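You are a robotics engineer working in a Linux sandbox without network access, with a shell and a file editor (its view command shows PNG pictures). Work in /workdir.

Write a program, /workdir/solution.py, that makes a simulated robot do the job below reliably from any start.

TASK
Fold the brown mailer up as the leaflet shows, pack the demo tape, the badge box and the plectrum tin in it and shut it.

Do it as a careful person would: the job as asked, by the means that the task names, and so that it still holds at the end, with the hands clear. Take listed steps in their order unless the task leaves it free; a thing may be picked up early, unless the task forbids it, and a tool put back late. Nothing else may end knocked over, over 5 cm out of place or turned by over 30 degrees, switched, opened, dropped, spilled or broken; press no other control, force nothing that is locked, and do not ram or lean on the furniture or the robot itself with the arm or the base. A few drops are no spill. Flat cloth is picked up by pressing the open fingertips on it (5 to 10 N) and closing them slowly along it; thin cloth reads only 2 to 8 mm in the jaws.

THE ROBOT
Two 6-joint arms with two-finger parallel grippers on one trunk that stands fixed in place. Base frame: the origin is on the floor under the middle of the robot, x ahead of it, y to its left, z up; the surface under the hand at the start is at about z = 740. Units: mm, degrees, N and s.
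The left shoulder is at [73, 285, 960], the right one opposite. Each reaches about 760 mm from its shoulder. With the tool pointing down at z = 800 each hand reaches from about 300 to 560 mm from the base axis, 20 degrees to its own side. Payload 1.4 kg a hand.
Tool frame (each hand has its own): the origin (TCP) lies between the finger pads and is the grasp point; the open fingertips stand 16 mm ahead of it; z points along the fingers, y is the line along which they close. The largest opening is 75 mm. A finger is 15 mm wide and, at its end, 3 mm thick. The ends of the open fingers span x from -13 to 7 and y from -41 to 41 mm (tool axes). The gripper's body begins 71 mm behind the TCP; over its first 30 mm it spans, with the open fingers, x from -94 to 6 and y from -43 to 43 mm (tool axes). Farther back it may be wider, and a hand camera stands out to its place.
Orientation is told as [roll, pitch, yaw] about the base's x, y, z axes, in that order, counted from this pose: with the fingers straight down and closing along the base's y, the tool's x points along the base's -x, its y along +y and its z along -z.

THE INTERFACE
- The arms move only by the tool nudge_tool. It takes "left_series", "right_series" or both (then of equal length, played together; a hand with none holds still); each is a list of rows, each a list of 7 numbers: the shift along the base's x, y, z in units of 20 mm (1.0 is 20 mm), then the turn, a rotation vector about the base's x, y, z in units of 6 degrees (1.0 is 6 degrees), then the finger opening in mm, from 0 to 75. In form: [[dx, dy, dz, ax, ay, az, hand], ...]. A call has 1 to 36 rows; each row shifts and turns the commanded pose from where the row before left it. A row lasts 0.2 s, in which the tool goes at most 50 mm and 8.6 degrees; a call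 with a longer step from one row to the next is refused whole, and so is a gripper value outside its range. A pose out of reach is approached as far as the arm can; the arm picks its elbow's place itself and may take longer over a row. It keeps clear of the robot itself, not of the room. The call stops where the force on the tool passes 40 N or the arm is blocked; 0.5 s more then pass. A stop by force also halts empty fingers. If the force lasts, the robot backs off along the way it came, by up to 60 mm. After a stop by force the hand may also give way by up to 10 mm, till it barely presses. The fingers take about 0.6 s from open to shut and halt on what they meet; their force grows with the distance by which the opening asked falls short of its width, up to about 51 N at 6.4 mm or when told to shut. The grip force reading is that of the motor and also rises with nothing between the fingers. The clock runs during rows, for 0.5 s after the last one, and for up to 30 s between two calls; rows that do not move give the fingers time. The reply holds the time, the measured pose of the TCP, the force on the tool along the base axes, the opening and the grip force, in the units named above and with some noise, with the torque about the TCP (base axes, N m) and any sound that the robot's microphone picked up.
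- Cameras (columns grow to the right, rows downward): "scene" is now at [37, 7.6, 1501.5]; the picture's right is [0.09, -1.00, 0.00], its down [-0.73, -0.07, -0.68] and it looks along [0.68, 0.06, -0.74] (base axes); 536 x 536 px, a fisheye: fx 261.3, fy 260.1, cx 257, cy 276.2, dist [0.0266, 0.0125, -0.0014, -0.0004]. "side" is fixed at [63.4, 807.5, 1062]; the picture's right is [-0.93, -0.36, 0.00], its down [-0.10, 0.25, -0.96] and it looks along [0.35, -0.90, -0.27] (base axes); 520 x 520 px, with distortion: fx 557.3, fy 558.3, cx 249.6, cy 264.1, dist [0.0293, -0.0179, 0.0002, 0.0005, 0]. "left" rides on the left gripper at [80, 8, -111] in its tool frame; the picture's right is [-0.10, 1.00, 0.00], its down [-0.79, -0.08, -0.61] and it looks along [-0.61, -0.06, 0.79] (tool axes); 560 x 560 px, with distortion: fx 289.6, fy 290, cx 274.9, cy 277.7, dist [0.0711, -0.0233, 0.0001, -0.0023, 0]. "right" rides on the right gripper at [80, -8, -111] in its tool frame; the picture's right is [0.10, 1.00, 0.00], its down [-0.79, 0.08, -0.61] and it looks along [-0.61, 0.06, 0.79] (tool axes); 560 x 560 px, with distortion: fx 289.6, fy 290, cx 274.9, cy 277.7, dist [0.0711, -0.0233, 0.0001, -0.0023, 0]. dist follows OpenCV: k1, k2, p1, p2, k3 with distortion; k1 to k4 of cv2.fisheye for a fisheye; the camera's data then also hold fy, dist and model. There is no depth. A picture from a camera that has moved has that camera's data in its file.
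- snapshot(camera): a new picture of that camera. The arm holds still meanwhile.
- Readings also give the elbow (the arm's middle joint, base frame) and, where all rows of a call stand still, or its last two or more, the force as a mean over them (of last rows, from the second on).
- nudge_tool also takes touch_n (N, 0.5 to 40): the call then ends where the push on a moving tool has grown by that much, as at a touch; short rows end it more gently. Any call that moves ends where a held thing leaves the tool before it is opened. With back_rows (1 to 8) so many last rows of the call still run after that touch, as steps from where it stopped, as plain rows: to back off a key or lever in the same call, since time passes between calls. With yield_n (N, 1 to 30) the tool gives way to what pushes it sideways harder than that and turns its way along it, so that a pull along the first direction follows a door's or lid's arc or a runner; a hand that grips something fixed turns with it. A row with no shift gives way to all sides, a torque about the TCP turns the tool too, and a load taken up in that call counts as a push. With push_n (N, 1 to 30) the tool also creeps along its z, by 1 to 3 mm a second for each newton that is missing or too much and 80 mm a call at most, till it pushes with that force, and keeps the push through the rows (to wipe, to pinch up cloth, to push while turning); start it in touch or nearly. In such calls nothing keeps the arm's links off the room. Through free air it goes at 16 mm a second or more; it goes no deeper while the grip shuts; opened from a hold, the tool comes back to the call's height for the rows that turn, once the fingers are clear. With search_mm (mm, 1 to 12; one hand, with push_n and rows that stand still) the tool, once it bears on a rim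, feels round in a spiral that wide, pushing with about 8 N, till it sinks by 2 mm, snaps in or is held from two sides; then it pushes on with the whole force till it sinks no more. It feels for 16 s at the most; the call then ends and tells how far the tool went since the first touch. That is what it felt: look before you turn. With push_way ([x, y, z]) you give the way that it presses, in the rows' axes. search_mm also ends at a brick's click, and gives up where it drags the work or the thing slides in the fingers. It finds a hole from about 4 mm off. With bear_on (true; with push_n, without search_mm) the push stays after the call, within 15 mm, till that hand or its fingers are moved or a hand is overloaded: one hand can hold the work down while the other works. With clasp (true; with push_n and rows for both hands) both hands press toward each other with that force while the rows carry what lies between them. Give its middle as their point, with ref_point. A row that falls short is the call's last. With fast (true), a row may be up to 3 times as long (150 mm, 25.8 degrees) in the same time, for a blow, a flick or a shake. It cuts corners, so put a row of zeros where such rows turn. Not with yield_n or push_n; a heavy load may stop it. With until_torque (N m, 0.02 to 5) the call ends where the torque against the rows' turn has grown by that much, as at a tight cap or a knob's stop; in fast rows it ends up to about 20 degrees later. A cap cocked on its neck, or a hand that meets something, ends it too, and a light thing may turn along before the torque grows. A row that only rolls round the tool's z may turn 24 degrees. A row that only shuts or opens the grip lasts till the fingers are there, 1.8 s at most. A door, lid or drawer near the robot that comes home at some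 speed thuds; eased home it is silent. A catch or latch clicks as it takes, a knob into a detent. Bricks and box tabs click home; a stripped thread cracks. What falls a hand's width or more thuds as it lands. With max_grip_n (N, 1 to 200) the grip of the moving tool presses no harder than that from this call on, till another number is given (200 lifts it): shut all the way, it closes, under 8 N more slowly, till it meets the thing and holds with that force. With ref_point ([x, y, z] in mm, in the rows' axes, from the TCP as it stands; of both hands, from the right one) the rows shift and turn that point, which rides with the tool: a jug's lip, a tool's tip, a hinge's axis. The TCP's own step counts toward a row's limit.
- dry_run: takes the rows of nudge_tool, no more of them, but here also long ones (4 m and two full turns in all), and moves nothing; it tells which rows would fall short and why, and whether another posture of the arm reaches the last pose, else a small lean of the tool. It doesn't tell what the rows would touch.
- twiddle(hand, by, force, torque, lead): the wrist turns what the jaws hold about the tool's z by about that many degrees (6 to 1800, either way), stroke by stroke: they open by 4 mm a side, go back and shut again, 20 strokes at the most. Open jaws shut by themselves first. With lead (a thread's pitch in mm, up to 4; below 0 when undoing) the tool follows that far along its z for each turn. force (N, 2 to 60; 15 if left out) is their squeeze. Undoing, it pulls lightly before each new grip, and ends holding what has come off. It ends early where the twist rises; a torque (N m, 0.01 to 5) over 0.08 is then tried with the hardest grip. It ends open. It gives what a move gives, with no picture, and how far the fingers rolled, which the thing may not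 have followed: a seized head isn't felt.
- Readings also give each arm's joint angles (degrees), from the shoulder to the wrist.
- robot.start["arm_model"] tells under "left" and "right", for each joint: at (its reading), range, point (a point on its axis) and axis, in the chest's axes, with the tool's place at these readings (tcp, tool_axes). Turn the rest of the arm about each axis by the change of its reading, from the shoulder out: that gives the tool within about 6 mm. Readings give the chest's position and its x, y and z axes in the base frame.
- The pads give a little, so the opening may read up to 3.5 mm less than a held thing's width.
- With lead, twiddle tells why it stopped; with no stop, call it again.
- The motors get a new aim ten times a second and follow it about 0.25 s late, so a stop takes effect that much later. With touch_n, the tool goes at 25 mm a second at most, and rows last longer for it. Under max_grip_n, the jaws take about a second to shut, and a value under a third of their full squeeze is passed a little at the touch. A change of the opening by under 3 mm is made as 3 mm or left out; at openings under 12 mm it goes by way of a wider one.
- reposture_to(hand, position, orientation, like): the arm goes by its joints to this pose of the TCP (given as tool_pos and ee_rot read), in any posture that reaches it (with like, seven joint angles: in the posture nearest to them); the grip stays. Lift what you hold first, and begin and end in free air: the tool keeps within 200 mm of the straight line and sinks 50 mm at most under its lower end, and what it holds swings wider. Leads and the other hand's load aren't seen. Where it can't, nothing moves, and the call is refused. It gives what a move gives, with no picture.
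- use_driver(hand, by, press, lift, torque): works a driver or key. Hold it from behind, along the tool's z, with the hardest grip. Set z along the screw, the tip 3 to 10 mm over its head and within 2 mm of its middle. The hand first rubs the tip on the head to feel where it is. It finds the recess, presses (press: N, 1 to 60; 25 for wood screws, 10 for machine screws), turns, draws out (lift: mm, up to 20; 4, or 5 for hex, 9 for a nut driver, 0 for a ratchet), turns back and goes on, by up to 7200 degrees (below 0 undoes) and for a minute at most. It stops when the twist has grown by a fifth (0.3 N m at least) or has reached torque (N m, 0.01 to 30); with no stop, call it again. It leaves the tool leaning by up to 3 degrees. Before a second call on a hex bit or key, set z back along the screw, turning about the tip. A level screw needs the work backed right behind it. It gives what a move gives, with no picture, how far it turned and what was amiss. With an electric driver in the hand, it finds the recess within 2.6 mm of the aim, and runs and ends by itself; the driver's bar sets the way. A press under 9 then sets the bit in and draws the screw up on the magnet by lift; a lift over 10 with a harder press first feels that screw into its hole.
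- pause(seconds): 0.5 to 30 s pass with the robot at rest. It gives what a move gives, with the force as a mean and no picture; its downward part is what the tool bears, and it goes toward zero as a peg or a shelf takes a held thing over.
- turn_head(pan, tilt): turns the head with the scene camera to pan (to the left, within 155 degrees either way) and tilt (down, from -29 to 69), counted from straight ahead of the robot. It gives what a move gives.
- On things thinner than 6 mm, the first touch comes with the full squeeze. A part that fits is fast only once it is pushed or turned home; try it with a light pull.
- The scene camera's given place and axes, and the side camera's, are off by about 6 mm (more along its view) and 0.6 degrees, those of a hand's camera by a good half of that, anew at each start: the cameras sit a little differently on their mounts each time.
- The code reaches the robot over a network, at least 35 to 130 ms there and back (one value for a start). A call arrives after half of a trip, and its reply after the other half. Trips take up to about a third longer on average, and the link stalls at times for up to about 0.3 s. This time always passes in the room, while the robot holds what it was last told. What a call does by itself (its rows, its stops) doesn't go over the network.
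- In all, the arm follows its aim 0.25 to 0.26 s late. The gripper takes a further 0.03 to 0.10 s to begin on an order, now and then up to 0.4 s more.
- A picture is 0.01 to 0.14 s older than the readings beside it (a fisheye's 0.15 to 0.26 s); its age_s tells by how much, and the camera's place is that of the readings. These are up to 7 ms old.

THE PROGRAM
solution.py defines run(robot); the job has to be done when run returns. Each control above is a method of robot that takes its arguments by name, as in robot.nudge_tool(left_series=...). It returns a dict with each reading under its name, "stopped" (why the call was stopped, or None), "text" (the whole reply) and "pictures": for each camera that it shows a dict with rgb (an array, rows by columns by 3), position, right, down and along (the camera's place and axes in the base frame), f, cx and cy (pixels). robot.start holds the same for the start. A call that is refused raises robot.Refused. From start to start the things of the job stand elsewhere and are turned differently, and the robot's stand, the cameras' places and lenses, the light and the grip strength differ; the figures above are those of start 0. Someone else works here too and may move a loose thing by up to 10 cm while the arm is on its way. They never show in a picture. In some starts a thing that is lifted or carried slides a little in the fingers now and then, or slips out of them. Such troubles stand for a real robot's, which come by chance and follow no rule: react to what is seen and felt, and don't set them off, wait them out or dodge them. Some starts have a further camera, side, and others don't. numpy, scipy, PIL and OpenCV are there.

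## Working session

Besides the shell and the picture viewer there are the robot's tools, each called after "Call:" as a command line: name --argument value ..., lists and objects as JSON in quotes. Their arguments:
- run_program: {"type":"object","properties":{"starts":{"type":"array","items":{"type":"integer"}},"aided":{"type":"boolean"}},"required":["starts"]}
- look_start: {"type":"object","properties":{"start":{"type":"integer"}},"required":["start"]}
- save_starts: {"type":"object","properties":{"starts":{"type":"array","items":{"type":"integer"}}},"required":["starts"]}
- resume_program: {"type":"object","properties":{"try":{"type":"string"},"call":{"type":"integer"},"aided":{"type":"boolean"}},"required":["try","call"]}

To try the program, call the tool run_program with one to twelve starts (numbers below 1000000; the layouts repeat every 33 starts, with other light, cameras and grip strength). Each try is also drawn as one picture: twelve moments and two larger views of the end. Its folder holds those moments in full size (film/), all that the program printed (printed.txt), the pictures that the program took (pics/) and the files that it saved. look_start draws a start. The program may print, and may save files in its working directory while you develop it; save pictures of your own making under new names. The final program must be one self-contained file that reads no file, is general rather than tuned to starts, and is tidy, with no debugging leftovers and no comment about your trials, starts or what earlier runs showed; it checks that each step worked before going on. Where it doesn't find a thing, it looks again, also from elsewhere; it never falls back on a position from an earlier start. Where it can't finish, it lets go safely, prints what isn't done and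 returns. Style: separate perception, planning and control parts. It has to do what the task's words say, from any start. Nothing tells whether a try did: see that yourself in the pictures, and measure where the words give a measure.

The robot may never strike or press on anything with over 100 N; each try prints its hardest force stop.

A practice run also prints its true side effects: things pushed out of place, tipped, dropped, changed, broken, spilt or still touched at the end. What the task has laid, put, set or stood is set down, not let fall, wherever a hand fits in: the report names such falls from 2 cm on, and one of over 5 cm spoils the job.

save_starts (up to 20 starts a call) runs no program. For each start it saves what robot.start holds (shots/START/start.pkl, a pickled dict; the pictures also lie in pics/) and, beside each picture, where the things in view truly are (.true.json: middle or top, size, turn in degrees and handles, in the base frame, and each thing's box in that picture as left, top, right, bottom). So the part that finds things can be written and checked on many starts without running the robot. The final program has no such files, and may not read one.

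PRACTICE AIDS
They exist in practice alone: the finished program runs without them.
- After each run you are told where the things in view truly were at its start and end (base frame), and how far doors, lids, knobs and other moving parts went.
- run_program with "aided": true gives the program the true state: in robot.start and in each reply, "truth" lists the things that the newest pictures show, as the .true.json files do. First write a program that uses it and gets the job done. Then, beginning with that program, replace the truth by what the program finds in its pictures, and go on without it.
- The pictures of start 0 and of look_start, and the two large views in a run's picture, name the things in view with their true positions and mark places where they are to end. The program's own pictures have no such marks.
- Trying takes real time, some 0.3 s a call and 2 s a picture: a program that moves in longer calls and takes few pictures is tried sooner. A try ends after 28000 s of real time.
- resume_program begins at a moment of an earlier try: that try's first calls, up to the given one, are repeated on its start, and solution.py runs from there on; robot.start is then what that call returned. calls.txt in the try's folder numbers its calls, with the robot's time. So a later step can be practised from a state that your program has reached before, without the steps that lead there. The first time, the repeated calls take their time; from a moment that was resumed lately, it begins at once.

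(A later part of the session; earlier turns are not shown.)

```bash
cd /workdir && ls && wc -l src/*.py && cat mk.sh && cat src/c_plan.py
```

```text
__pycache__
dev
last.sh
lg.sh
log.txt
mk.sh
pics
runs
shots
show.sh
sm.sh
solution.py
src
start0
tmp
tools
   298 src/a_geometry.py
   499 src/b_see.py
   696 src/c_plan.py
   186 src/d_control.py
   509 src/e_job.py
  2188 total
# usage: sh mk.sh [FIX=True STOP=None RESUME=None ...]   |   sh mk.sh final
cd /workdir; cat src/[a-e]_*.py > solution.py
if [ "$1" != final ]; then cat dev/hook.py >> solution.py; printf 'FIX=True\nSTOP=None\nRESUME=None\n' >> solution.py; for a in "$@"; do echo "$a" >> solution.py; done; fi
python3 -m py_compile solution.py; wc -l solution.py


# ======================================================================================
# Planning: free moves, and the strokes that push, fold and carry
# ======================================================================================


@dataclass
class Way:
    """A pose for the fingertips, and how to get there.

    With pad (1 or -1) the pose is that of the finger on this side of the tool's y. On the way the hand comes to
    exert the torque and the force, the latter at the point `at` if that is given. step is in mm a row.
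    """
    p: np.ndarray
    R: np.ndarray
    opening: float = None
    force: np.ndarray = field(default_factory=ZERO.copy)
    torque: np.ndarray = field(default_factory=ZERO.copy)
    at: np.ndarray = None
    pad: float = 0
    step: float = 30
    rows: int = None

    def but(self, shift=ZERO, **changes):
        return replace(self, p=self.p + shift, **changes)

    def back(self, distance, **changes):
        return self.but(-distance * self.R[:, 2], **changes)

    def raised(self, height):
        return self.but(max(height - self.p[2], 0) * UP)

    def centred(self):
        """The same pose, told by the middle between the fingertips."""
        return self.but(-self.pad * self.opening / 2 * self.R[:, 1], pad=0) if self.pad else self


def pad_toward(R, way):
    """Which finger of a tool stands toward this way."""
    return np.sign(R[:, 1] @ way)


def leaning(angle, toward, upright=UP):
    c, n = cos_sin(angle)
    return c * upright + n * toward


def at_ease(hand, p, tilt):
    """The pose at p with the fingers down, tilted away from the shoulder."""
    return Way(vec(*p), rot_z(heading(p - shoulder(hand))) @ rot_y(-tilt) @ TOOL_DOWN)


def leeway(hand, *ways):
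    """How freely an arm takes these poses: degrees to a joint's limit, or mm from its camera to the robot's stand."""
    def one(way):
        camera = way.p + way.R @ (88, 0, -138)
        return min(reach_margin(hand, way.p, way.R), max(camera[0] - 176, camera[2] - 863))
    return min(one(way.centred()) for way in ways)


def stowed(hand):
    """Out of the head camera's view of the table."""
    return at_ease(hand, vec(330, 400 * SIDE[hand], 1100), 30)


def watching(hand):
    """With the hand's camera on the middle of the table."""
    return Way(vec(380, 240 * SIDE[hand], 980), tool_axes(vec(0, 0.78 * SIDE[hand], 0.62), vec(-1, 0, 0)))


def peering(box):
    """With the right hand's camera looking down into the box."""
    return Way(box.at('base', 40, -30, 190), tool_axes(box.way('base', 0.25, 0, 1), box.way('base', 0.3, -1)))


def searching(hand):
    """Poses from which a hand's camera sees its half of the table from several sides."""
    spots = [at_ease(hand, vec(x, y * SIDE[hand], 960), tilt) for x, y, tilt in ((400, 480, 5), (440, 180, 10))]
    return [spot.but(R=spot.R @ rot_z(roll)) for spot in spots for roll in (0, 80, -80)]


def calibration_views(hand, centre, count, seed):
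    """Varied poses, well above the table, in which the hand's camera looks at a spot; near ones follow each other."""
    random, views = np.random.default_rng(seed), []
    while len(views) < count:
        p = random.uniform((300, -60, 850), (520, 260, 900)) * (1, SIDE[hand], 1)
        lean, camera = (rot_z(angle)[:, 0] for angle in random.uniform(0, 360, 2))
        R = tool_axes(leaning(random.uniform(0, 65), lean), camera)
        eye, sight = p + R @ (80, 0, -127), R @ (-0.61, 0, 0.79)
        if sight[2] > -0.6 or eye[2] < 880 or eye[0] < 200 or (p + R @ (-95, 0, -64))[2] < 840:
            continue
        if np.linalg.norm(eye + sight * (TABLE - eye[2]) / sight[2] - centre) < 110 and reach_margin(hand, p, R) > 12:
            views.append(Way(p, R, 75))
    ordered = [stowed(hand)]
    while views:
        distances = [abs(posture(hand, view) - posture(hand, ordered[-1])).max() for view in views]
        ordered.append(views.pop(np.argmin(distances)))
    return ordered[1:]


def posture(hand, way):
    return inverse(hand, way.p - way.R @ TIP, way.R, stretch=True)


def glide(hand, start, end, straight):
    """Poses a row apart, in which the joints turn evenly; with straight the fingertips keep to a line."""
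    first, last = posture(hand, start), posture(hand, end)
    count = 1 + int(max(np.linalg.norm(end.p - start.p) / 40, np.linalg.norm(last - first) / 8))
    ways = []
    for share in np.arange(1, count) / count:
        p, R = forward(hand, first + share * (last - first))
        ways.append(Way(start.p + share * (end.p - start.p) if straight else p + R @ TIP, R, rows=1))
    return ways + [Way(end.p, end.R, rows=1)]


PANEL_POINTS = {name: np.vstack([np.argwhere(raster[::9, ::9])[:, ::-1] * 9 - Rim.RASTER, PANELS[name][3]])
                for name, raster in RIM.rasters.items()}
ITEM_POINTS = np.mgrid[-0.5:0.5:9j, -0.5:0.5:5j, 0.3:1:4j].reshape(3, -1).T
LEAFLET = 675


def mailer_points(mailer):
    frames = {name: mailer.frame(name) for name in PANELS}
    return np.vstack([p + PANEL_POINTS[name] @ R[:, :2].T for name, (R, p) in frames.items()])


class Room:
    """What an arm keeps clear of: the table, the leaflet at its back, the work and the balls of the other arm."""

    def __init__(self, mailers, items, balls):
        points = [*map(mailer_points, mailers), *(item.at(ITEM_POINTS) for item in items)]
        self.work, self.balls = cKDTree(np.vstack([ZERO, *points])), balls

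    def clearance(self, hand, way, opening):
        balls = arm_balls(hand, posture(hand, way), opening)
        centres = balls[:, :3]
        gaps = (self.work.query(centres)[0], centres[:, 2] - TABLE,
                np.maximum(LEAFLET - centres[:, 0], centres[:, 2] - 1000),
                (cdist(centres, self.balls[:, :3]) - self.balls[:, 3]).min(1))
        return (np.min(gaps, 0) - balls[:, 3]).min()

    def risk(self, hand, path, opening):
        """Zero for a path that keeps its distance, or at least gains it as it leaves its ends."""
        gaps = np.array([self.clearance(hand, way, opening) for way in path])
        leeways = np.array([leeway(hand, way) for way in path])
        rows = np.arange(len(path))
        wanted = np.minimum(np.minimum(gaps[0] + 4 * rows, gaps[-1] + 4 * rows[::-1]), 20) - 2
        cramped = np.maximum(min(leeways[0], leeways[-1], 4) - leeways, 0)
        return (np.maximum(wanted - gaps, 0) ** 2).sum() + 100 * cramped.sum()

    def route(self, hand, start, end):
        """Ways that lead through free air from one pose to another."""
        opening = start.opening if end.opening is None else end.opening
        end = end.but(opening=opening).centred()
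        aside = at_ease(hand, vec(340, 330 * SIDE[hand], 980), 15)
        detours = [[], *([start.raised(height), end.raised(height)] for height in (860, 930, 1000, 1060)), [aside],
                   [start.raised(930), aside, end.raised(930)], [start.back(60), aside, end.back(60)]]
        best, least = None, np.inf
        for detour, straight in itertools.product(detours, (True, False)):
            knots = [start, *detour, end]
            path = [way for a, b in zip(knots, knots[1:]) for way in glide(hand, a, b, straight)]
            risk = self.risk(hand, [start, *path], max(start.opening, opening))
            if risk < least:
                best, least = path, risk
            if least == 0:
                break
        best[len(best) // 3].opening = opening
        return best + best[-1:]


def pressing(spot, force):
    """Come down on a spot with shut fingers and hold it down."""
    return [spot.but(100 * UP, opening=0), spot.but(10 * UP), spot.but(step=4), spot.but(force=-force * UP, rows=3)]


def flat_station(side):
    """Where the blank lies while its long walls are folded: its front toward the hand at that side."""
    return 370, -105 * side, -90 + 87 * side


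def box_station(x):
    """Where the box stands from then on: its front toward the robot."""
    return x, 0, -90


def offset_from(mailer, station):
    """Distance and turn by which the mailer is off a station."""
    return np.linalg.norm(mailer.pos[:2] - station[:2]), abs(wrap(mailer.yaw - station[2]))


def slid(blank, station, share):
    """The flat blank on its way to a station: it gets there before it has turned all the way."""
    return blank.placed(*blank.toward(station, min(1.6 * share, 1)).pos[:2], blank.toward(station, share).yaw)


class Shove:
    """Two fingertips bear on the flat blank and slide it toward a station."""
    SPOTS = [(0, -88), (0, 180), (0, 262), *((s * x, y) for s in BOX_SIDES for x, y in ((60, -88), (125, 0), (200, 0)))]

    def __init__(self, blank, station):
        self.blank, self.station = blank, station
        choices = itertools.product(itertools.permutations(self.SPOTS, 2), (1, 0.7, 0.45, 0.25))
        spots, share = max(choices, key=lambda choice: self.rating(*choice))
        self.result = slid(blank, station, share)
        distance, turn = offset_from(self.result, (*blank.pos[:2], blank.yaw))
        shares = np.linspace(0, share, 3 + int(max(distance / 10, turn / 4)))
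        self.approach, self.slide, self.leave = {}, {}, {}
        for hand, spot in zip(SIDE, spots):
            track = [self.finger(hand, spot, s) for s in shares]
            self.approach[hand] = pressing(track[0], 14)
            self.slide[hand] = [b.but(force=7 * unit(b.p - a.p + 1e-6) - 14 * UP, rows=1)
                                for a, b in zip(track, track[1:])]
            self.leave[hand] = [track[-1].but(force=-14 * UP, rows=2), track[-1].but(15 * UP, step=8), track[-1].but(90 * UP)]

    def catch_up(self, fingers):
        """Further ways for the fingers, now at these places, that friction has held back."""
        lags = {hand: (self.slide[hand][-1].p - finger) * (1, 1, 0) for hand, finger in fingers.items()}
        return {hand: [self.slide[hand][-1].but(lag, rows=5)] for hand, lag in lags.items() if np.linalg.norm(lag) > 14}

    def finger(self, hand, spot, share):
        p = slid(self.blank, self.station, share).at('base', *spot, CARD / 2)
        return at_ease(hand, p, np.interp(np.linalg.norm((p - shoulder(hand))[:2]), (400, 600), (4, 35)))

    def rating(self, spots, share):
        worst = 20
        for s in (0, share / 2, share):
            a, b = (self.finger(hand, spot, s) for hand, spot in zip(SIDE, spots))
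            worst = min(worst, leeway('left', a, a.but(100 * UP)), leeway('right', b, b.but(100 * UP)),
                        (min(a.p[0], b.p[0]) - 240) / 2, (a.p[1] - b.p[1] - 150) / 4)
        return worst + 30 * share + math.dist(*spots) / 40 if worst > 6 else worst - 100


class FrontFold:
    """A pad catches the front wall's cut edge and lifts it; the shut fingers then get under it and fold it over."""
    HEIGHT = 73

    def __init__(self, blank, side, force=19):
        self.blank, self.x = blank, -30 * side
        self.outward, self.camera = blank.way('base', 0, -1), blank.way('base', -side, 0)
        self.hinge = blank.at('base', self.x, -56.5, -CARD / 2)
        holder = tool_axes(leaning(40, blank.way('base', -0.25 * side, 1)), vec(-1, 0, 0))
        self.hold = pressing(Way(blank.at('base', -self.x, 8, CARD / 2), holder), 22)
        edge, under = self.edge, self.under
        self.approach = [edge(0, 14, height=80, opening=75)]
        self.catch = [edge(0, 14, height=14, step=20), edge(0, 12, height=-1.5, step=5),
                      edge(0, 0, 3, -1.5, height=-1.5, step=6), edge(0, 0, 7, -2, height=-1, rows=2)]
        self.lift = [edge(8.25 * k, 0, 7, min(1.8 * k, 4.5), rows=1) for k in (1, 2, 3, 4)]
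        self.lower = [edge(20, 0, 4.9, 2.2, rows=1), edge(8, 0, 2.3, rows=1), edge(8, 16, rows=2)]
        self.start_over = [edge(33, 16, rows=2)]
        self.fold = [[edge(27, 22), under(24, 100, 50, opening=0, rows=6), under(5, 88, 55, step=15),
                      under(7, 62, 55, step=8)],
                     [under(*key, rows=2) for key in ((20, 58, 55, 1), (35, 55, 55, 2.5), (50, 55, 50, 3.5),
                                                      (70, 55, 45, 4), (90, 55, 40, 4))],
                     [under(angle, 55, 38, 4, rows=2) for angle in (110, 130, 145)],
                     [under(152, 55, 38, 12, rows=3), under(157, 55, 38, force, rows=3)]]
        self.leave = [under(angle, 55, 38, push, rows=2) for angle, push in ((140, 4), (115, 1), (90, 0), (70, 0))]
        self.leave.append(under(70, 100, 38))

    def tool(self, lean):
        return tool_axes(leaning(lean, self.outward), self.camera)

    def edge(self, angle, gap, push=0.0, lift=0.0, height=0.0, **how):
        radial, R = leaning(90 - angle, self.outward), self.tool(10)
        return Way(self.hinge + (self.HEIGHT + gap) * radial + height * UP, R, pad=pad_toward(R, self.outward),
                   force=lift * leaning(-angle, self.outward) - push * radial, **how)

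    def under(self, angle, radius, lean, force=0.0, **how):
        wall = self.blank.bent({'front': angle})
        return Way(wall.at('front', self.x, -56.5 - radius, -4), self.tool(lean),
                   force=force * wall.way('front', 0, 0, 1), **how)

    def edge_caught(self, pad):
        """Whether the pad, which now is at this place, has stayed on the edge."""
        return np.linalg.norm(pad - self.hinge) > self.HEIGHT - 13


class BackFold:
    """One hand tips the blank by its front wall so that the other gets a finger under the lid and takes hold of it.

    That hand then folds the back wall over while the first one holds the base down.
    """

    def __init__(self, mailer, side):
        self.mailer, self.side = mailer, side
        self.hold = pressing(Way(mailer.at('base', 0, -20, CARD / 2), tool_axes(
            leaning(10, mailer.way('base', -1.15 * side, -1)), mailer.way('base', -side, 0))), 22)
        self.R = self.on_lid(45, 0).R
        self.pad = pad_toward(self.R, -UP)
        anchor = self.anchor = self.on_front(mailer)
        self.tip_up = [anchor.but(step=15), self.on_front(mailer.tipped(('outer', side), 12)).but(force=UP, rows=4)]
        self.set_down = [anchor.but(rows=4), anchor.but(rows=1), anchor.but(opening=50, rows=3), anchor.but(60 * UP)]
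        self.approach = [self.under(275, 90, opening=75)]
        self.scoop = [self.under(262, 22), self.under(255, 13, step=8), self.under(205, 13, step=15)]
        self.take = [*(self.on_lid(angle, 0.35 * angle).but(R=self.R, pad=self.pad) for angle in (10, 22)),
< truncated lines 323-437 >
...5, 30, rows=None)]

    def far_side(self, mailer):
        s = -self.side
        if mailer.angles['inner', s] > 60:
            return Way(mailer.at('base', 87.3 * s, -5, 42), side_tool(mailer, s, 0, 20))
        c, n = cos_sin(28)
        return Way(*mailer.bent({('back ear', s): 90}).pinch(('back ear', s), (117 * s, 105), (s * n, c), (s, 0)))

    def under(self, x, height, **how):
        return Way(self.mailer.at('base', x * self.side, -5, height), side_tool(self.mailer, self.side, 55, 18), **how)

    def push(self, outer, curl, outward, force, y=22, frontward=45, **how):
        """A finger on the inner wall; curl is the sum of the angles of the two creases above the outer wall."""
        s, top = self.side, min(0.7 * curl, 70)
        shape = self.mailer.bent({('outer', s): outer, ('top', s): top, ('inner', s): curl - top})
        return Way(shape.at(('inner', s), 215.5 * s, y, -CARD), side_tool(shape, s, outward, frontward),
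                   force=force * shape.way(('inner', s), 0, 0, 1), **how)

    def roll(self, dip, radius, outward=0, gap=0):
        """One finger on the inner wall as it dips into the box, the other behind the outer wall."""
        c, n = cos_sin(dip)
        x = 84.5 - radius * c - CARD / 2 * n
        return Way(self.mailer.at('base', x * self.side, 22, 76 - radius * n + CARD / 2 * c),
                   side_tool(self.mailer, self.side, outward, 45), 92 + gap - x, -3 * c * UP, pad=self.pad, rows=3)

    def dipped(self, pad):
        """Whether the finger on the inner wall, which now is at this place, has got into the box."""
        return self.mailer.local(pad)[2] < 58

    def astride(self, height, opening, force=0, rows=3):
        x = 91.8 - max(opening, 9) / 2
        return Way(self.mailer.at('base', x * self.side, 22, height), side_tool(self.mailer, self.side, 0, 45), opening,
                   -force * UP, at=self.mailer.at('base', 87 * self.side, -40, 75), rows=rows)


class WallHold:
    """A hand takes a finished side wall from the front, draws the box to its station and holds it down."""
    STATION = box_station(425)

    def __init__(self, box, side):
        self.result = box.placed(*self.STATION)
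        first, last = (Way(m.at('base', 87.3 * side, -12, 56), side_tool(m, side, 0, 52)) for m in (box, self.result))
        away = 45 * (UP + self.result.way('base', 0, -1))
        self.approach = [first.but(away, opening=45), first.but(step=15)]
        self.take = [first.but(opening=0, rows=3)]
        self.hold = [last.but(step=12), last.but(force=-16 * UP, at=self.result.at('base', 72 * side, 0, 48), rows=4)]
        self.leave = [last.but(rows=3), last.but(opening=45, rows=3), last.but(away)]


def lid_tool(box, side, lid):
    """Orientation that comes at the lid from one side, in its plane."""
    c, n = cos_sin(68)
    shape = box.bent({'lid': lid})
    return tool_axes(shape.way('lid', side * n, c), shape.way('lid', side * c, -n))


class LidLift:
    """The shut fingers get behind the lid, which lies back, and push it nearly upright."""

    def __init__(self, box, side, top):
        R = lid_tool(box, side, 0)

        def behind(angle, force):
            shape = box.bent({'lid': angle})
            return Way(shape.at('lid', 98 * side, 192, -5), R, force=force * shape.way('lid', 0, 0, 1), rows=2)

        self.approach = [Way(box.at('base', 180 * side, 140, 130), R, 0), Way(box.at('base', 170 * side, 140, 100), R),
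                         Way(box.at('base', 98 * side, 140, 100), R)]
        self.push = [behind(-45, 0.5), behind(-30, 1.5), behind(-15, 2), behind(top, 2.3)]
        self.leave = [behind(top - 12, 1), behind(top - 27, 0)]
        self.leave.append(self.leave[-1].but(box.way('base', 80 * side, 0), rows=None))


class WingFold:
    """One finger swings a wing of the lid forward; the other comes behind the lid, and they squeeze the wing over."""

    def __init__(self, box, side):
        lid = box.angles['lid']
        R = lid_tool(box, side, max(lid + 5, -3))
        pad = pad_toward(R, box.way('lid', 0, 0, 1))

        def at(x, z, opening=62, wing=0, force=0.0, give=0, rows=None):
            shape = box.bent({('wing', side): wing, 'lid': lid + give})
            return Way(shape.at('lid', x * side, 186, z), R, opening, force * shape.way(('wing', side), 0, 0, 1),
                       pad=pad, rows=rows)

        if box.angles['wing', side] < 35:
            self.approach = [at(172, -15), at(126, -12)]
            swing = [at(126, 0, 62, 0, 0.5, 0, 2), at(122, 20, 62, 25, 1.5, 12, 3), at(111, 35, 62, 50, 2.5, 14, 3),
                     at(95, 40, 62, 70, 3, 10, 2), at(79, 39, 62, 88, 3.5, 4, 2)]
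        else:
            self.approach = [at(172, 34), at(130, 34)]
            swing = [at(79, 36, 62, 88, 1, rows=5)]
        self.fold = [swing, [at(60, 31, 42, 120, 4, rows=4)], [at(52, 17, 21, 150, 3, rows=4)],
                     [at(52, 7, 10, 165, 1.5, rows=3)]]
        self.leave = [at(60, 31, 42, 120, 1, rows=4), at(80, 40, rows=3), at(110, 40), at(172, 40)]


class FlapFold:
    """A hand takes the tuck flap by its faces and bends it forward."""

    def __init__(self, box, side):
        self.box, self.side = box, side
        grip = self.held(0, 18)
        around = Way(self.held(box.angles['lid'], box.angles['flap']).p, grip.R)
        self.approach = [around.back(55, opening=70), around.but(step=15)]
        self.take = [grip.but(opening=0, rows=5)]
        self.fold = [[self.bend(*key)] for key in ((-8, 50), (-20, 80), (-30, 100), (-40, 116))]
        self.ease = [self.held(-30, 90), self.held(-20, 68)]

    def held(self, lid, flap):
        c, n = cos_sin(31)
        shape = self.box.bent({'lid': lid, 'flap': flap})
        return Way(*shape.pinch('flap', (30 * self.side, 268), (self.side * n, c), (self.side, 0)))

    def bend(self, lid, flap):
        """The grip at these angles, with the load that both creases take there."""
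        shape = self.box.bent({'lid': lid, 'flap': flap})
        flap_moment = 0.0035 * min(flap, 20 + 0.344 * flap)
        lid_moment = 0.0037 * max(lid - self.box.angles['lid'], 0.344 * lid - 20)
        return self.held(lid, flap).but(force=(lid_moment - flap_moment) / 0.11 * shape.way('lid', 0, 0, 1),
                                        torque=flap_moment * shape.way('base', 1, 0),
                                        at=shape.at('lid', 20 * self.side, 239))


class Closing:
    """The open fingers straddle the lid's edge: one curls the flap in behind the front wall, one presses the lid down.

    The other hand bears on the far side wall's top meanwhile, with the notch between its fingertips.
    """

    def __init__(self, box, side):
        self.box, self.side = box, side
        notch = Way(box.at('base', -89 * side, -15, 69), side_tool(box, -side, 55, 45))
        self.hold = [notch.back(60, opening=16), notch.back(14), notch.but(2 * UP, step=5),
                     notch.but(force=-18 * UP, rows=3)]
        self.unhold = [notch.but(rows=2), notch.back(60), notch.back(60).but(box.way('base', -90 * side, 0, 60))]
        self.pad = pad_toward(self.tool(0), box.way('base', 0, -1))
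        lid, flap = box.angles['lid'], box.angles['flap']
        on_flap, on_lid = self.on_flap, self.on_lid
        tilt = max(range(14, 45, 5), key=lambda t: min(leeway(HAND_AT[side], on_flap(lid, flap, t, gap=30)), 15))
        self.approach = [on_flap(lid, flap, tilt, gap=30), on_flap(lid, flap, tilt, 0.5, step=8)]
        keys = ((min(lid + 9, 5), flap + 8, tilt - 2), (20, flap + 10, 3), (32, flap + 8, -5), (41, flap + 8))
        self.swing = [[on_flap(*key, down=1.5, step=12)] for key in keys if key[0] > lid]
        self.tuck = [[on_flap(*key[:2], down=2.2, inward=key[2], rows=3)]
                     for key in ((41, 85, 0.8), (42, 100, 1.7), (45, 114, 2.5), (53, 115, 2.5), (60, 115, 2.5))]
        self.tuck += [[on_lid(68, 17, 51, 3)], [on_lid(76, 5, 54, 3.5)]]
        self.spread = [on_lid(78, 2, 75, 3.5)]
        self.press = [[on_lid(90, 2, 75, 5)], [on_lid(90, 2, 75, 8)]]
        self.leave = [on_lid(90, 2, 75, 0), on_lid(90, 2, 75, 0).but(70 * UP, rows=7)]

    def tool(self, frontward):
        own_side = self.box.way('base', self.side, 0)
        return tool_axes(leaning(28, own_side, leaning(frontward, self.box.way('base', 0, -1))), own_side)

    def contacts(self, lid, flap, gap=0):
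        shape, x = self.box.bent({'lid': lid, 'flap': flap}), -12 * self.side
        return shape.at('flap', x, 285, -CARD / 2 - gap), shape.at('lid', x, 193, -CARD / 2)

    def on_flap(self, lid, flap, frontward=None, down=0.0, inward=0.0, gap=0, **how):
        """The front finger on the flap. Without frontward the other one lies on the lid."""
        front, rear = self.contacts(lid, flap, gap)
        opening = 75
        if frontward is None:
            frontward, opening = lid - 90 + flap / 2, min(np.linalg.norm(front - rear), 75)
        return Way(front, self.tool(frontward), opening, self.box.way('base', 0, inward, -down), pad=self.pad, **how)

    def on_lid(self, lid, frontward, opening, down):
        return Way(self.contacts(lid, 0)[1], self.tool(frontward), opening, -down * UP, pad=-self.pad, rows=3)


@dataclass
class Berth:
    """A thing's place in the box, and the grip in which a hand takes it there."""
    hand: str
    spot: tuple
    yaw: float
    lean: float
    opening: float

    def item(self, name, box):
        return Item(name, box.at('base', *self.spot, CARD / 2), box.yaw + self.yaw)


BERTHS = {BADGE: Berth('right', (29, -16), 90, 15, 58), TIN: Berth('right', (-30, -15), 90, 15, 50),
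          TAPE: Berth('left', (0, 31), 0, 18, 27)}


def grip_on(item, turn, lean):
    """Fingertip pose on a thing, with the camera and the wrist's lean toward its heading plus turn."""
    toward = rot_z(item.yaw + turn)[:, 0]
    height = item.size[2] - (22 if item.name == TAPE else 12) + max(abs(lean) - 20, 0) / 8
    return Way(item.foot + height * UP, tool_axes(leaning(lean, toward), toward))


class Carry:
    """A thing is looked at, taken, carried low and level, and set down."""

    def __init__(self, hand, item, goal, turn, lean):
        self.hand, self.item, self.goal, self.turn, self.lean = hand, item, goal, turn, lean
        self.grip, self.place = grip_on(item, turn, lean), grip_on(goal, turn, lean)
        tilt = rotation(30 * (item.name == TAPE) * rot_z(item.yaw)[:, 0])
        self.looks = [self.grip.but(R=tilt @ self.grip.R, opening=75).back(distance) for distance in (85, 42)]
        self.take = [self.grip.but(30 * UP, step=15), self.grip.but(step=8)]
        self.height, self.pace = (16, 14) if item.name == TAPE else (32, 22)
        self.lift = [self.grip.but(self.height * UP, step=10)]
        self.track = self.level_track(self.place)
        self.lower = [self.place.but(12 * UP, step=15), self.place.but(step=5), self.place.but(force=-UP, rows=2)]
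        self.leave = [self.place.but(opening=75, rows=4), self.place.but(80 * UP, step=20)]

    def level_track(self, end):
        turn = wrap(self.goal.yaw - self.item.yaw)
        return [Way(self.grip.p + share * (end.p - self.grip.p) + self.height * UP, rot_z(share * turn) @ self.grip.R,
                    step=self.pace) for share in (1 / 3, 2 / 3, 1)]

    def way_back(self, here):
        """From a place on the way to where the thing stood."""
        path = [*self.lift, *self.track]
        nearest = min(range(len(path)), key=lambda k: np.linalg.norm(path[k].p - here.p))
        return [here.raised(path[nearest].p[2]), *path[nearest::-1], self.grip.but(step=6)]

    def from_place(self, item):
        """The same carry, of the thing as it has been seen from close by."""
        return Carry(self.hand, item, self.goal, self.turn, self.lean)

    def leeway(self):
        return leeway(self.hand, *self.looks, *self.take, *self.track, self.place, self.leave[-1])


class Packing(Carry):
    """A carry that ends in the box. It comes in over the side wall, in front of the lid's wings."""

    def __init__(self, item, box):
        berth, self.box = BERTHS[item.name], box
        super().__init__(berth.hand, item, berth.item(item.name, box), 180, berth.lean)
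        lane = self.place.but(box.way('base', 0, -20 - berth.spot[1]))
        beside = lane.but(box.way('base', -225 * SIDE[berth.hand] - berth.spot[0], 0))
        self.track = [*self.level_track(beside), beside.but(105 * UP, step=20), lane.but(105 * UP, step=20),
                      self.place.but(92 * UP, step=15)]
        self.leave = [self.place.but(opening=berth.opening, rows=4), self.place.but(110 * UP, step=15)]
        self.exit = [lane.but(130 * UP), beside.but(140 * UP)]

    def from_place(self, item):
        return Packing(item, self.box)


def plan_packing(item, box):
    """The easier way of packing a thing from where it stands, or None. The tape's label stays toward the robot."""
    flips = (0,) if item.name == TAPE else (0, 180)
    plan = max((Packing(replace(item, yaw=item.yaw + flip), box) for flip in flips), key=Carry.leeway)
    return plan if plan.leeway() > 5 else None


def out_of_the_way(item, swept):
    """Whether a thing stands clear of the points that the mailer sweeps, and of where the hands work on it."""
    gap = cKDTree(swept[:, :2]).query(item.at(ITEM_POINTS)[:, :2])[0].min()
    return gap > 45 and abs(item.foot[1]) > 450


def parking_spots(item, others, swept):
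    """Places at the table's end from which a thing can be packed later, the nearest first."""
    side, box = SIDE[BERTHS[item.name].hand], Mailer(*WallHold.STATION)
    yaws = (-45, -65, -25) if item.name == TAPE else (0, -30)
    spots = [Item(item.name, vec(x, y * side, TABLE), yaw) for x in range(335, 540, 40) for y in (470, 535)
             for yaw in yaws]
    spots = [spot for spot in spots if all(np.linalg.norm(spot.foot - other.foot) > 92 for other in others)
             and out_of_the_way(spot, swept) and plan_packing(spot, box)]
    return sorted(spots, key=lambda spot: np.linalg.norm(spot.foot - item.foot))


def plan_parking(item, spots, room):
    """The easiest carry of a thing to one of the spots, or None."""
    hand, best, best_rating = BERTHS[item.name].hand, None, -np.inf
    turns, flips = ((0, 180), (0,)) if item.name == TAPE else ((0, 90, 180, 270), (0, 180))
    for turn, lean in itertools.product(turns, (0, 15, -15, 30, -28, 45)):
        grip = grip_on(item, turn, lean)
        if leeway(hand, grip) < 3:
            continue
        crowded = max(4 - room.clearance(hand, grip.but(10 * UP), 75), 0)
        for (rank, spot), flip in itertools.product(enumerate(spots[:6]), flips):
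            plan = Carry(hand, item, replace(spot, yaw=spot.yaw + flip), turn, lean)
            free = plan.leeway()
            rating = min(free, 20) - abs(lean) / 10 - 4 * (turn % 180 > 0) - rank / 2 - 2 * crowded
            if free > 3 and rating > best_rating:
                best, best_rating = plan, rating
    return best
```

```bash
cd /workdir && sed -n 320,440p src/c_plan.py
```

```text
        lid_moment = np.clip(0.004 * lid, -0.2, 0.2)
        push = (min(0.004 * back + 0.03, 0.22) - lid_moment) / 0.073
        if back <= 115:
            force = push * shape.way('back', 0, 0, 1) - down * shape.way('back', 0, 1)
        else:
            force = -(push / cos_sin(180 - back)[0] + down) * UP
        return self.on_lid(back, lid).but(force=force, torque=lid_moment * shape.way('base', 1, 0),
                                          at=shape.at('back', -90 * self.side, 129.5))


class Drag:
    """A hand takes the standing front wall by its middle and draws the mailer toward a station."""

    def __init__(self, mailer, station):
        self.mailer, self.station = mailer, station
        choices = itertools.product(itertools.product(SIDE, (1, -1), (0, -20, 20)), (1, 0.75, 0.5, 0.3))
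        grip, share = max(choices, key=lambda choice: self.rating(*choice))
        self.hand, self.grip, self.result = grip[0], self.held(grip, 0), mailer.toward(station, share)
        count = 2 + int(share * offset_from(mailer, station)[1] / 10)
        self.track = [self.held(grip, share * k / count).but(force=0.5 * UP, step=15) for k in range(1, count + 1)]

    def held(self, grip, share):
        (_, camera, lean), front = grip, self.mailer.angles['front']
        c, n = cos_sin(lean)
        moved = self.mailer.toward(self.station, share).bent({'front': front + (87 - front) * min(2 * share, 1)})
        return Way(*moved.pinch('front', (0, -104.5), (n, -c), (camera, 0)))

    def rating(self, grip, share):
        first, middle, last = (self.held(grip, s) for s in (0, share / 2, share))
        worst = leeway(grip[0], first.back(60), first, middle, last, last.back(60))
        return min(worst, 25) + 30 * share - abs(grip[2]) / 10 if worst > 8 else worst - 100


class EarFold:
    """A hand takes an ear by its faces, from above, and turns it in; the other holds the far side flap down."""

    def __init__(self, mailer, wall, side):
        self.mailer, self.wall, self.side, self.ear = mailer, wall, side, (wall + ' ear', side)
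        self.hold = pressing(Way(mailer.at('base', -200 * side, -20, CARD / 2),
                                 tool_axes(mailer.way('base', -0.2 * side, -0.1, 1), vec(-1, 0, 0))), 18)
        self.toward_wall, self.lean, upright = {'front': (-1, 10, 88), 'back': (1, 22, 90)}[wall]
        now = mailer.angles[self.ear]
        grip = self.held(max(now, 15), upright)
        around = Way(self.held(now, mailer.angles[wall], 108).p, grip.R)
        self.approach = [around.but(70 * UP, opening=40), around.but(step=15)]
        self.take = [grip.but(rows=4), grip.but(opening=16, rows=2), grip.but(opening=0, rows=2)]
        self.fold = [self.held(angle, upright).but(rows=1) for angle in np.linspace(max(now, 15), 152, 21)[1:]]
        self.ease = [self.held(angle, upright).but(rows=1) for angle in np.linspace(152, 95, 9)[1:]]
        self.leave = [self.ease[-1].but(opening=30, rows=3), self.ease[-1].but(70 * UP, rows=None)]

    def held(self, angle, wall_angle, y=105):
        c, n = cos_sin(self.lean)
        s, t = self.side, self.toward_wall
        shape = self.mailer.bent({self.ear: angle, self.wall: wall_angle})
        return Way(*shape.pinch(self.ear, (120 * s, y * t), (s * n, t * c), (s * t, 0)))


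def side_tool(mailer, side, outward, frontward):
    """Orientation for work on a side wall: leaning out and toward the front, the camera toward the front."""
    front = mailer.way('base', 0, -1)
    upright = leaning(frontward, front, mailer.way('base', 0, 0, 1))
    return tool_axes(leaning(outward, mailer.way('base', side, 0), upright), front)


class SideFold:
    """One hand tips the mailer by its far side so that the other gets under a side flap.

    That hand rolls the flap over the ears, takes the doubled wall between its fingers and pushes its tabs home.
    The first hand keeps the back wall just short of upright: leaning in, it would bar the flap's way.
    """

    def __init__(self, mailer, side):
        self.mailer, self.side = mailer, side
        self.anchor = self.far_side(mailer)
        upright = mailer.bent({'back': 88})
        self.tip_up = [self.far_side(upright).but(force=-5 * UP, rows=5),
                       self.far_side(upright.tipped(('outer', -side), 9)).but(
                           force=-2 * UP, torque=0.1 * mailer.way('base', 0, -side), rows=4)]
        self.set_down = [self.far_side(upright).but(rows=4),
                         self.far_side(upright).but(force=-12 * UP, at=mailer.at('base', -87 * side, 52), rows=5)]
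        self.approach = [self.under(275, 80, opening=0)]
        self.scoop = [self.under(262, 22), self.under(255, 14, step=8), self.under(217, 14, step=15)]
        push, roll, astride = self.push, self.roll, self.astride
        self.pad = pad_toward(side_tool(mailer, side, 0, 18), mailer.way('base', -side, 0))
        self.fold = [[push(20, 12, 55, 0.5, -5, 18), push(42, 15, 50, 1, 5, 25), push(66, 16, 38, 1.2, 15, 35),
                      push(85, 22, 25, 1.2, opening=56, pad=self.pad, rows=6)],
                     [push(89, 48, 16, 1.5, pad=self.pad), push(89, 70, 10, 2.5, pad=self.pad)],
                     [roll(3, 42, 6, 4), roll(20, 42, 3, 1), roll(40, 44), roll(58, 50)]]
        self.squeeze = [[astride(24, 26, 1)], [astride(34, 0)]]
        self.push_home = [[astride(28, 0, rows=2)], [astride(18, 0, 12)], [astride(17, 0, 24)]]
        self.leave = [astride(17, 0), astride(18, 30), astride(95, 30, rows=None)]

    def far_side(self, mailer):
        s = -self.side
        if mailer.angles['inner', s] > 60:
            return Way(mailer.at('base', 87.3 * s, -5, 42), side_tool(mailer, s, 0, 20))
        c, n = cos_sin(28)
        return Way(*mailer.bent({('back ear', s): 90}).pinch(('back ear', s), (117 * s, 105), (s * n, c), (s, 0)))

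    def under(self, x, height, **how):
        return Way(self.mailer.at('base', x * self.side, -5, height), side_tool(self.mailer, self.side, 55, 18), **how)

    def push(self, outer, curl, outward, force, y=22, frontward=45, **how):
        """A finger on the inner wall; curl is the sum of the angles of the two creases above the outer wall."""
        s, top = self.side, min(0.7 * curl, 70)
        shape = self.mailer.bent({('outer', s): outer, ('top', s): top, ('inner', s): curl - top})
        return Way(shape.at(('inner', s), 215.5 * s, y, -CARD), side_tool(shape, s, outward, frontward),
                   force=force * shape.way(('inner', s), 0, 0, 1), **how)

    def roll(self, dip, radius, outward=0, gap=0):
        """One finger on the inner wall as it dips into the box, the other behind the outer wall."""
        c, n = cos_sin(dip)
        x = 84.5 - radius * c - CARD / 2 * n
        return Way(self.mailer.at('base', x * self.side, 22, 76 - radius * n + CARD / 2 * c),
                   side_tool(self.mailer, self.side, outward, 45), 92 + gap - x, -3 * c * UP, pad=self.pad, rows=3)

    def dipped(self, pad):
        """Whether the finger on the inner wall, which now is at this place, has got into the box."""
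        return self.mailer.local(pad)[2] < 58

    def astride(self, height, opening, force=0, rows=3):
```

```bash
cd /workdir && cat src/d_control.py
```

```text
# ======================================================================================
# Control: from ways to rows of commands, and from replies to poses and pictures
# ======================================================================================


class Trouble(Exception):
    """Something did not go as planned."""


@dataclass
class Aim:
    """What an arm is asked for in one row. p and R are the true pose of the TCP, q the readings that give it."""
    p: np.ndarray
    R: np.ndarray
    q: np.ndarray
    flanks: np.ndarray
    opening: float
    load: np.ndarray
    command: tuple


def finger_point(pad, opening):
    return TIP + (0, pad * opening / 2, 0)


class Arm:
    """One arm. Its joints are soft and sticky, so its commands lead the aim by what friction and load take up."""
    FRICTION = vec(0.23, 0.74, 0.5, 0.36, 0.46, 0.36)
    STIFFNESS = vec(85, 85, 85, 11, 11, 11)

    def __init__(self, hand, start):
        self.hand, self.errors, self.in_step = hand, ArmErrors(hand), True
        self.read(start)
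        camera, (p, R) = Camera(start['pictures'][hand]), self.pose
        self.mount, self.axes = (camera.pos - p) @ R, R.T @ camera.R
        self.aim = Aim(p, R, self.q, np.zeros(6), self.width, np.zeros(6), self.pose)
        self.rebase()

    def read(self, reply):
        turn = Rotation.from_euler('xyz', reply[self.hand + '_ee_rot'], degrees=True).as_matrix()
        self.pose = vec(*reply[self.hand + '_tool_pos']), turn @ TOOL_DOWN
        self.q = inverse(self.hand, *self.pose, stretch=True)
        self.width = reply[self.hand + '_width']

    def rebase(self):
        """Take the pose that the arm stands in as its aim, with no load."""
        p, R = self.errors.true_pose(self.q, self.aim.flanks)
        self.aim = replace(self.aim, p=p, R=R, q=self.q, load=np.zeros(6))

    def get_in_step(self):
        """A stop leaves the robot's command some mm off ours. How far shows at the end of a move through free air."""
        if not self.in_step:
            (p, R), (aimed_p, aimed_R), command = self.pose, forward(self.hand, self.aim.q), self.aim.command
            self.aim = replace(self.aim, command=(command[0] + p - aimed_p, R @ aimed_R.T @ command[1]))
            self.in_step = True

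    def finger(self, pad=0):
        """Where the fingertips, or one of them, truly are."""
        p, R = self.errors.true_pose(self.q, self.aim.flanks)
        return p + R @ finger_point(pad, self.width)

    def here(self):
        return Way(self.aim.p + self.aim.R @ TIP, self.aim.R, self.aim.opening)

    def balls(self):
        balls = arm_balls(self.hand, self.q, self.width)
        balls[:, :3] += self.errors.true_pose(self.q, self.aim.flanks)[0] - self.pose[0]
        return balls

    def shot(self, camera):
        R = camera.R @ self.axes.T
        q = inverse(self.hand, camera.pos - R @ self.mount, R, stretch=True)
        return Shot(self.hand, camera, q, self.aim.flanks, self.mount, self.axes)

    def plan(self, ways):
        """The aims of the rows that lead through these ways."""
        aims, lead = [self.aim], np.zeros(6)
        for way in ways:
            first = aims[-1]
            last_opening = first.opening if way.opening is None else way.opening
            lever = ZERO if way.at is None else way.at - way.p
            last_load = np.r_[way.force, way.torque + np.cross(lever, way.force) / 1000]
            start, turn = first.p + first.R @ finger_point(way.pad, first.opening), rotvec_of(way.R @ first.R.T)
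            count = way.rows or 1 + int(max(np.linalg.norm(way.p - start) / way.step, np.linalg.norm(turn) / 7.5))
            for share in np.arange(1, count + 1) / count:
                opening = first.opening + share * (last_opening - first.opening) if way.pad else last_opening
                point, R = finger_point(way.pad, opening), rotation(share * turn) @ first.R
                p, load = start + share * (way.p - start) - R @ point, first.load + share * (last_load - first.load)
                motion = (self.errors.readings_for(p, R, aims[-1].flanks) - aims[-1].q) / 0.15
                flanks, lead = np.clip(aims[-1].flanks + motion, -1, 1), np.clip(lead + motion, -1, 1)
                q = self.errors.readings_for(p, R, flanks)
                give = np.degrees(joint_torques(self.hand, q, load[:3], load[3:], point) / self.STIFFNESS)
                command = np.clip(q + self.FRICTION * lead + give, JOINT_RANGE[:, 0] + 1.5, JOINT_RANGE[:, 1] - 1.5)
                reached = self.errors.true_pose(np.clip(q, *JOINT_RANGE.T), flanks)[0]
                if np.linalg.norm(reached - p) > 15:
                    raise Trouble(f'the {self.hand} hand does not reach {np.round(p)}')
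                aims.append(Aim(p, R, q, flanks, opening, load, forward(self.hand, command)))
        return aims[1:]

    def in_short_steps(self, aims):
        """These aims with more put between, so that no row is longer than the robot takes."""
        steps, (p, R) = [], self.aim.command
        for aim in aims:
            shift, turn = aim.command[0] - p, rotvec_of(aim.command[1] @ R.T)
            count = 1 + int(max(np.linalg.norm(shift) / 49.5, np.linalg.norm(turn) / 8.55))
            steps += [replace(aim, command=(p + shift * k / count, rotation(turn * k / count) @ R))
                      for k in range(1, count + 1)]
            p, R = aim.command
        return steps

    def rows(self, aims):
        commands = [self.aim.command] + [aim.command for aim in aims]
        return [np.r_[(p - before) / 20, rotvec_of(R @ turned.T) / 6, np.clip(aim.opening, 0, 75)].tolist()
                for (before, turned), (p, R), aim in zip(commands, commands[1:], aims)]


class Body:
    """The robot: both arms, the head's camera and the microphone."""
    MOST_ROWS = 36

    def __init__(self, robot):
        self.robot = robot
        self.arms = {hand: Arm(hand, robot.start) for hand in SIDE}
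        self.head_pose, self.tints, self.clicks = None, {}, 0

    def call(self, control, **arguments):
        try:
            reply = getattr(self.robot, control)(**arguments)
        except self.robot.Refused as refusal:
            raise Trouble(f'{control} was refused: {refusal}') from None
        self.clicks += reply['text'].count('click')
        if 'left_tool_pos' in reply:
            for arm in self.arms.values():
                arm.read(reply)
        return reply

    def move(self, ways, settle=1, carrying=False, **options):
        """Play the ways of one hand or both, and stand for some rows at the end.

        Card that shifts in the jaws halts a call as if it had left them; unless a thing is carried, the move goes on.
        """
        todo = {hand: self.arms[hand].plan(series) for hand, series in ways.items()}
        for _ in range(20):
            todo = {hand: self.arms[hand].in_short_steps(aims) for hand, aims in todo.items()}
            length, settle = max(map(len, todo.values())) + settle, 0
            todo = {hand: aims + aims[-1:] * (length - len(aims)) for hand, aims in todo.items()}
            series = {hand + '_series': self.arms[hand].rows(aims[:self.MOST_ROWS]) for hand, aims in todo.items()}
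            resting = {hand: arm.pose for hand, arm in self.arms.items() if hand not in todo}
            reply = self.call('nudge_tool', **series, **options)
            stopped = reply['stopped'] or ('a pose is out of reach' if 'out of reach' in reply['text'] else '')
            row = re.search(r'row (\d+)', stopped)
            played = min(int(row[1]) if row else self.MOST_ROWS, length)
            for hand, aims in todo.items():
                self.arms[hand].aim = aims[played - 1]
            todo = {hand: aims[played:] for hand, aims in todo.items()}
            if stopped:
                todo = {hand: todo.get(hand) or [arm.aim] for hand, arm in self.arms.items()}
                for hand, arm in self.arms.items():
                    arm.aim, arm.in_step = replace(arm.aim, command=resting.get(hand, arm.pose)), False
                if carrying or 'held thing' not in stopped:
                    break
            elif played == length:
                return
        for arm in self.arms.values():
            arm.rebase()
        raise Trouble(stopped)

    def wait(self, seconds):
        self.call('pause', seconds=seconds)

    def camera(self, name):
        """A new picture, at the pose that the robot gives for its camera."""
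        return Camera(self.call('snapshot', camera=name)['pictures'][name], self.tints.get(name))

    def view(self, name):
        """A new picture, at its camera's true pose and with the arms masked."""
        camera = self.camera(name)
        if name in self.arms:
            camera = camera.posed(*self.arms[name].errors.camera_pose(self.arms[name].shot(camera)))
        elif self.head_pose:
            camera = camera.posed(*self.head_pose)
        for arm in self.arms.values():
            camera.hide(arm.balls())
        return camera
```

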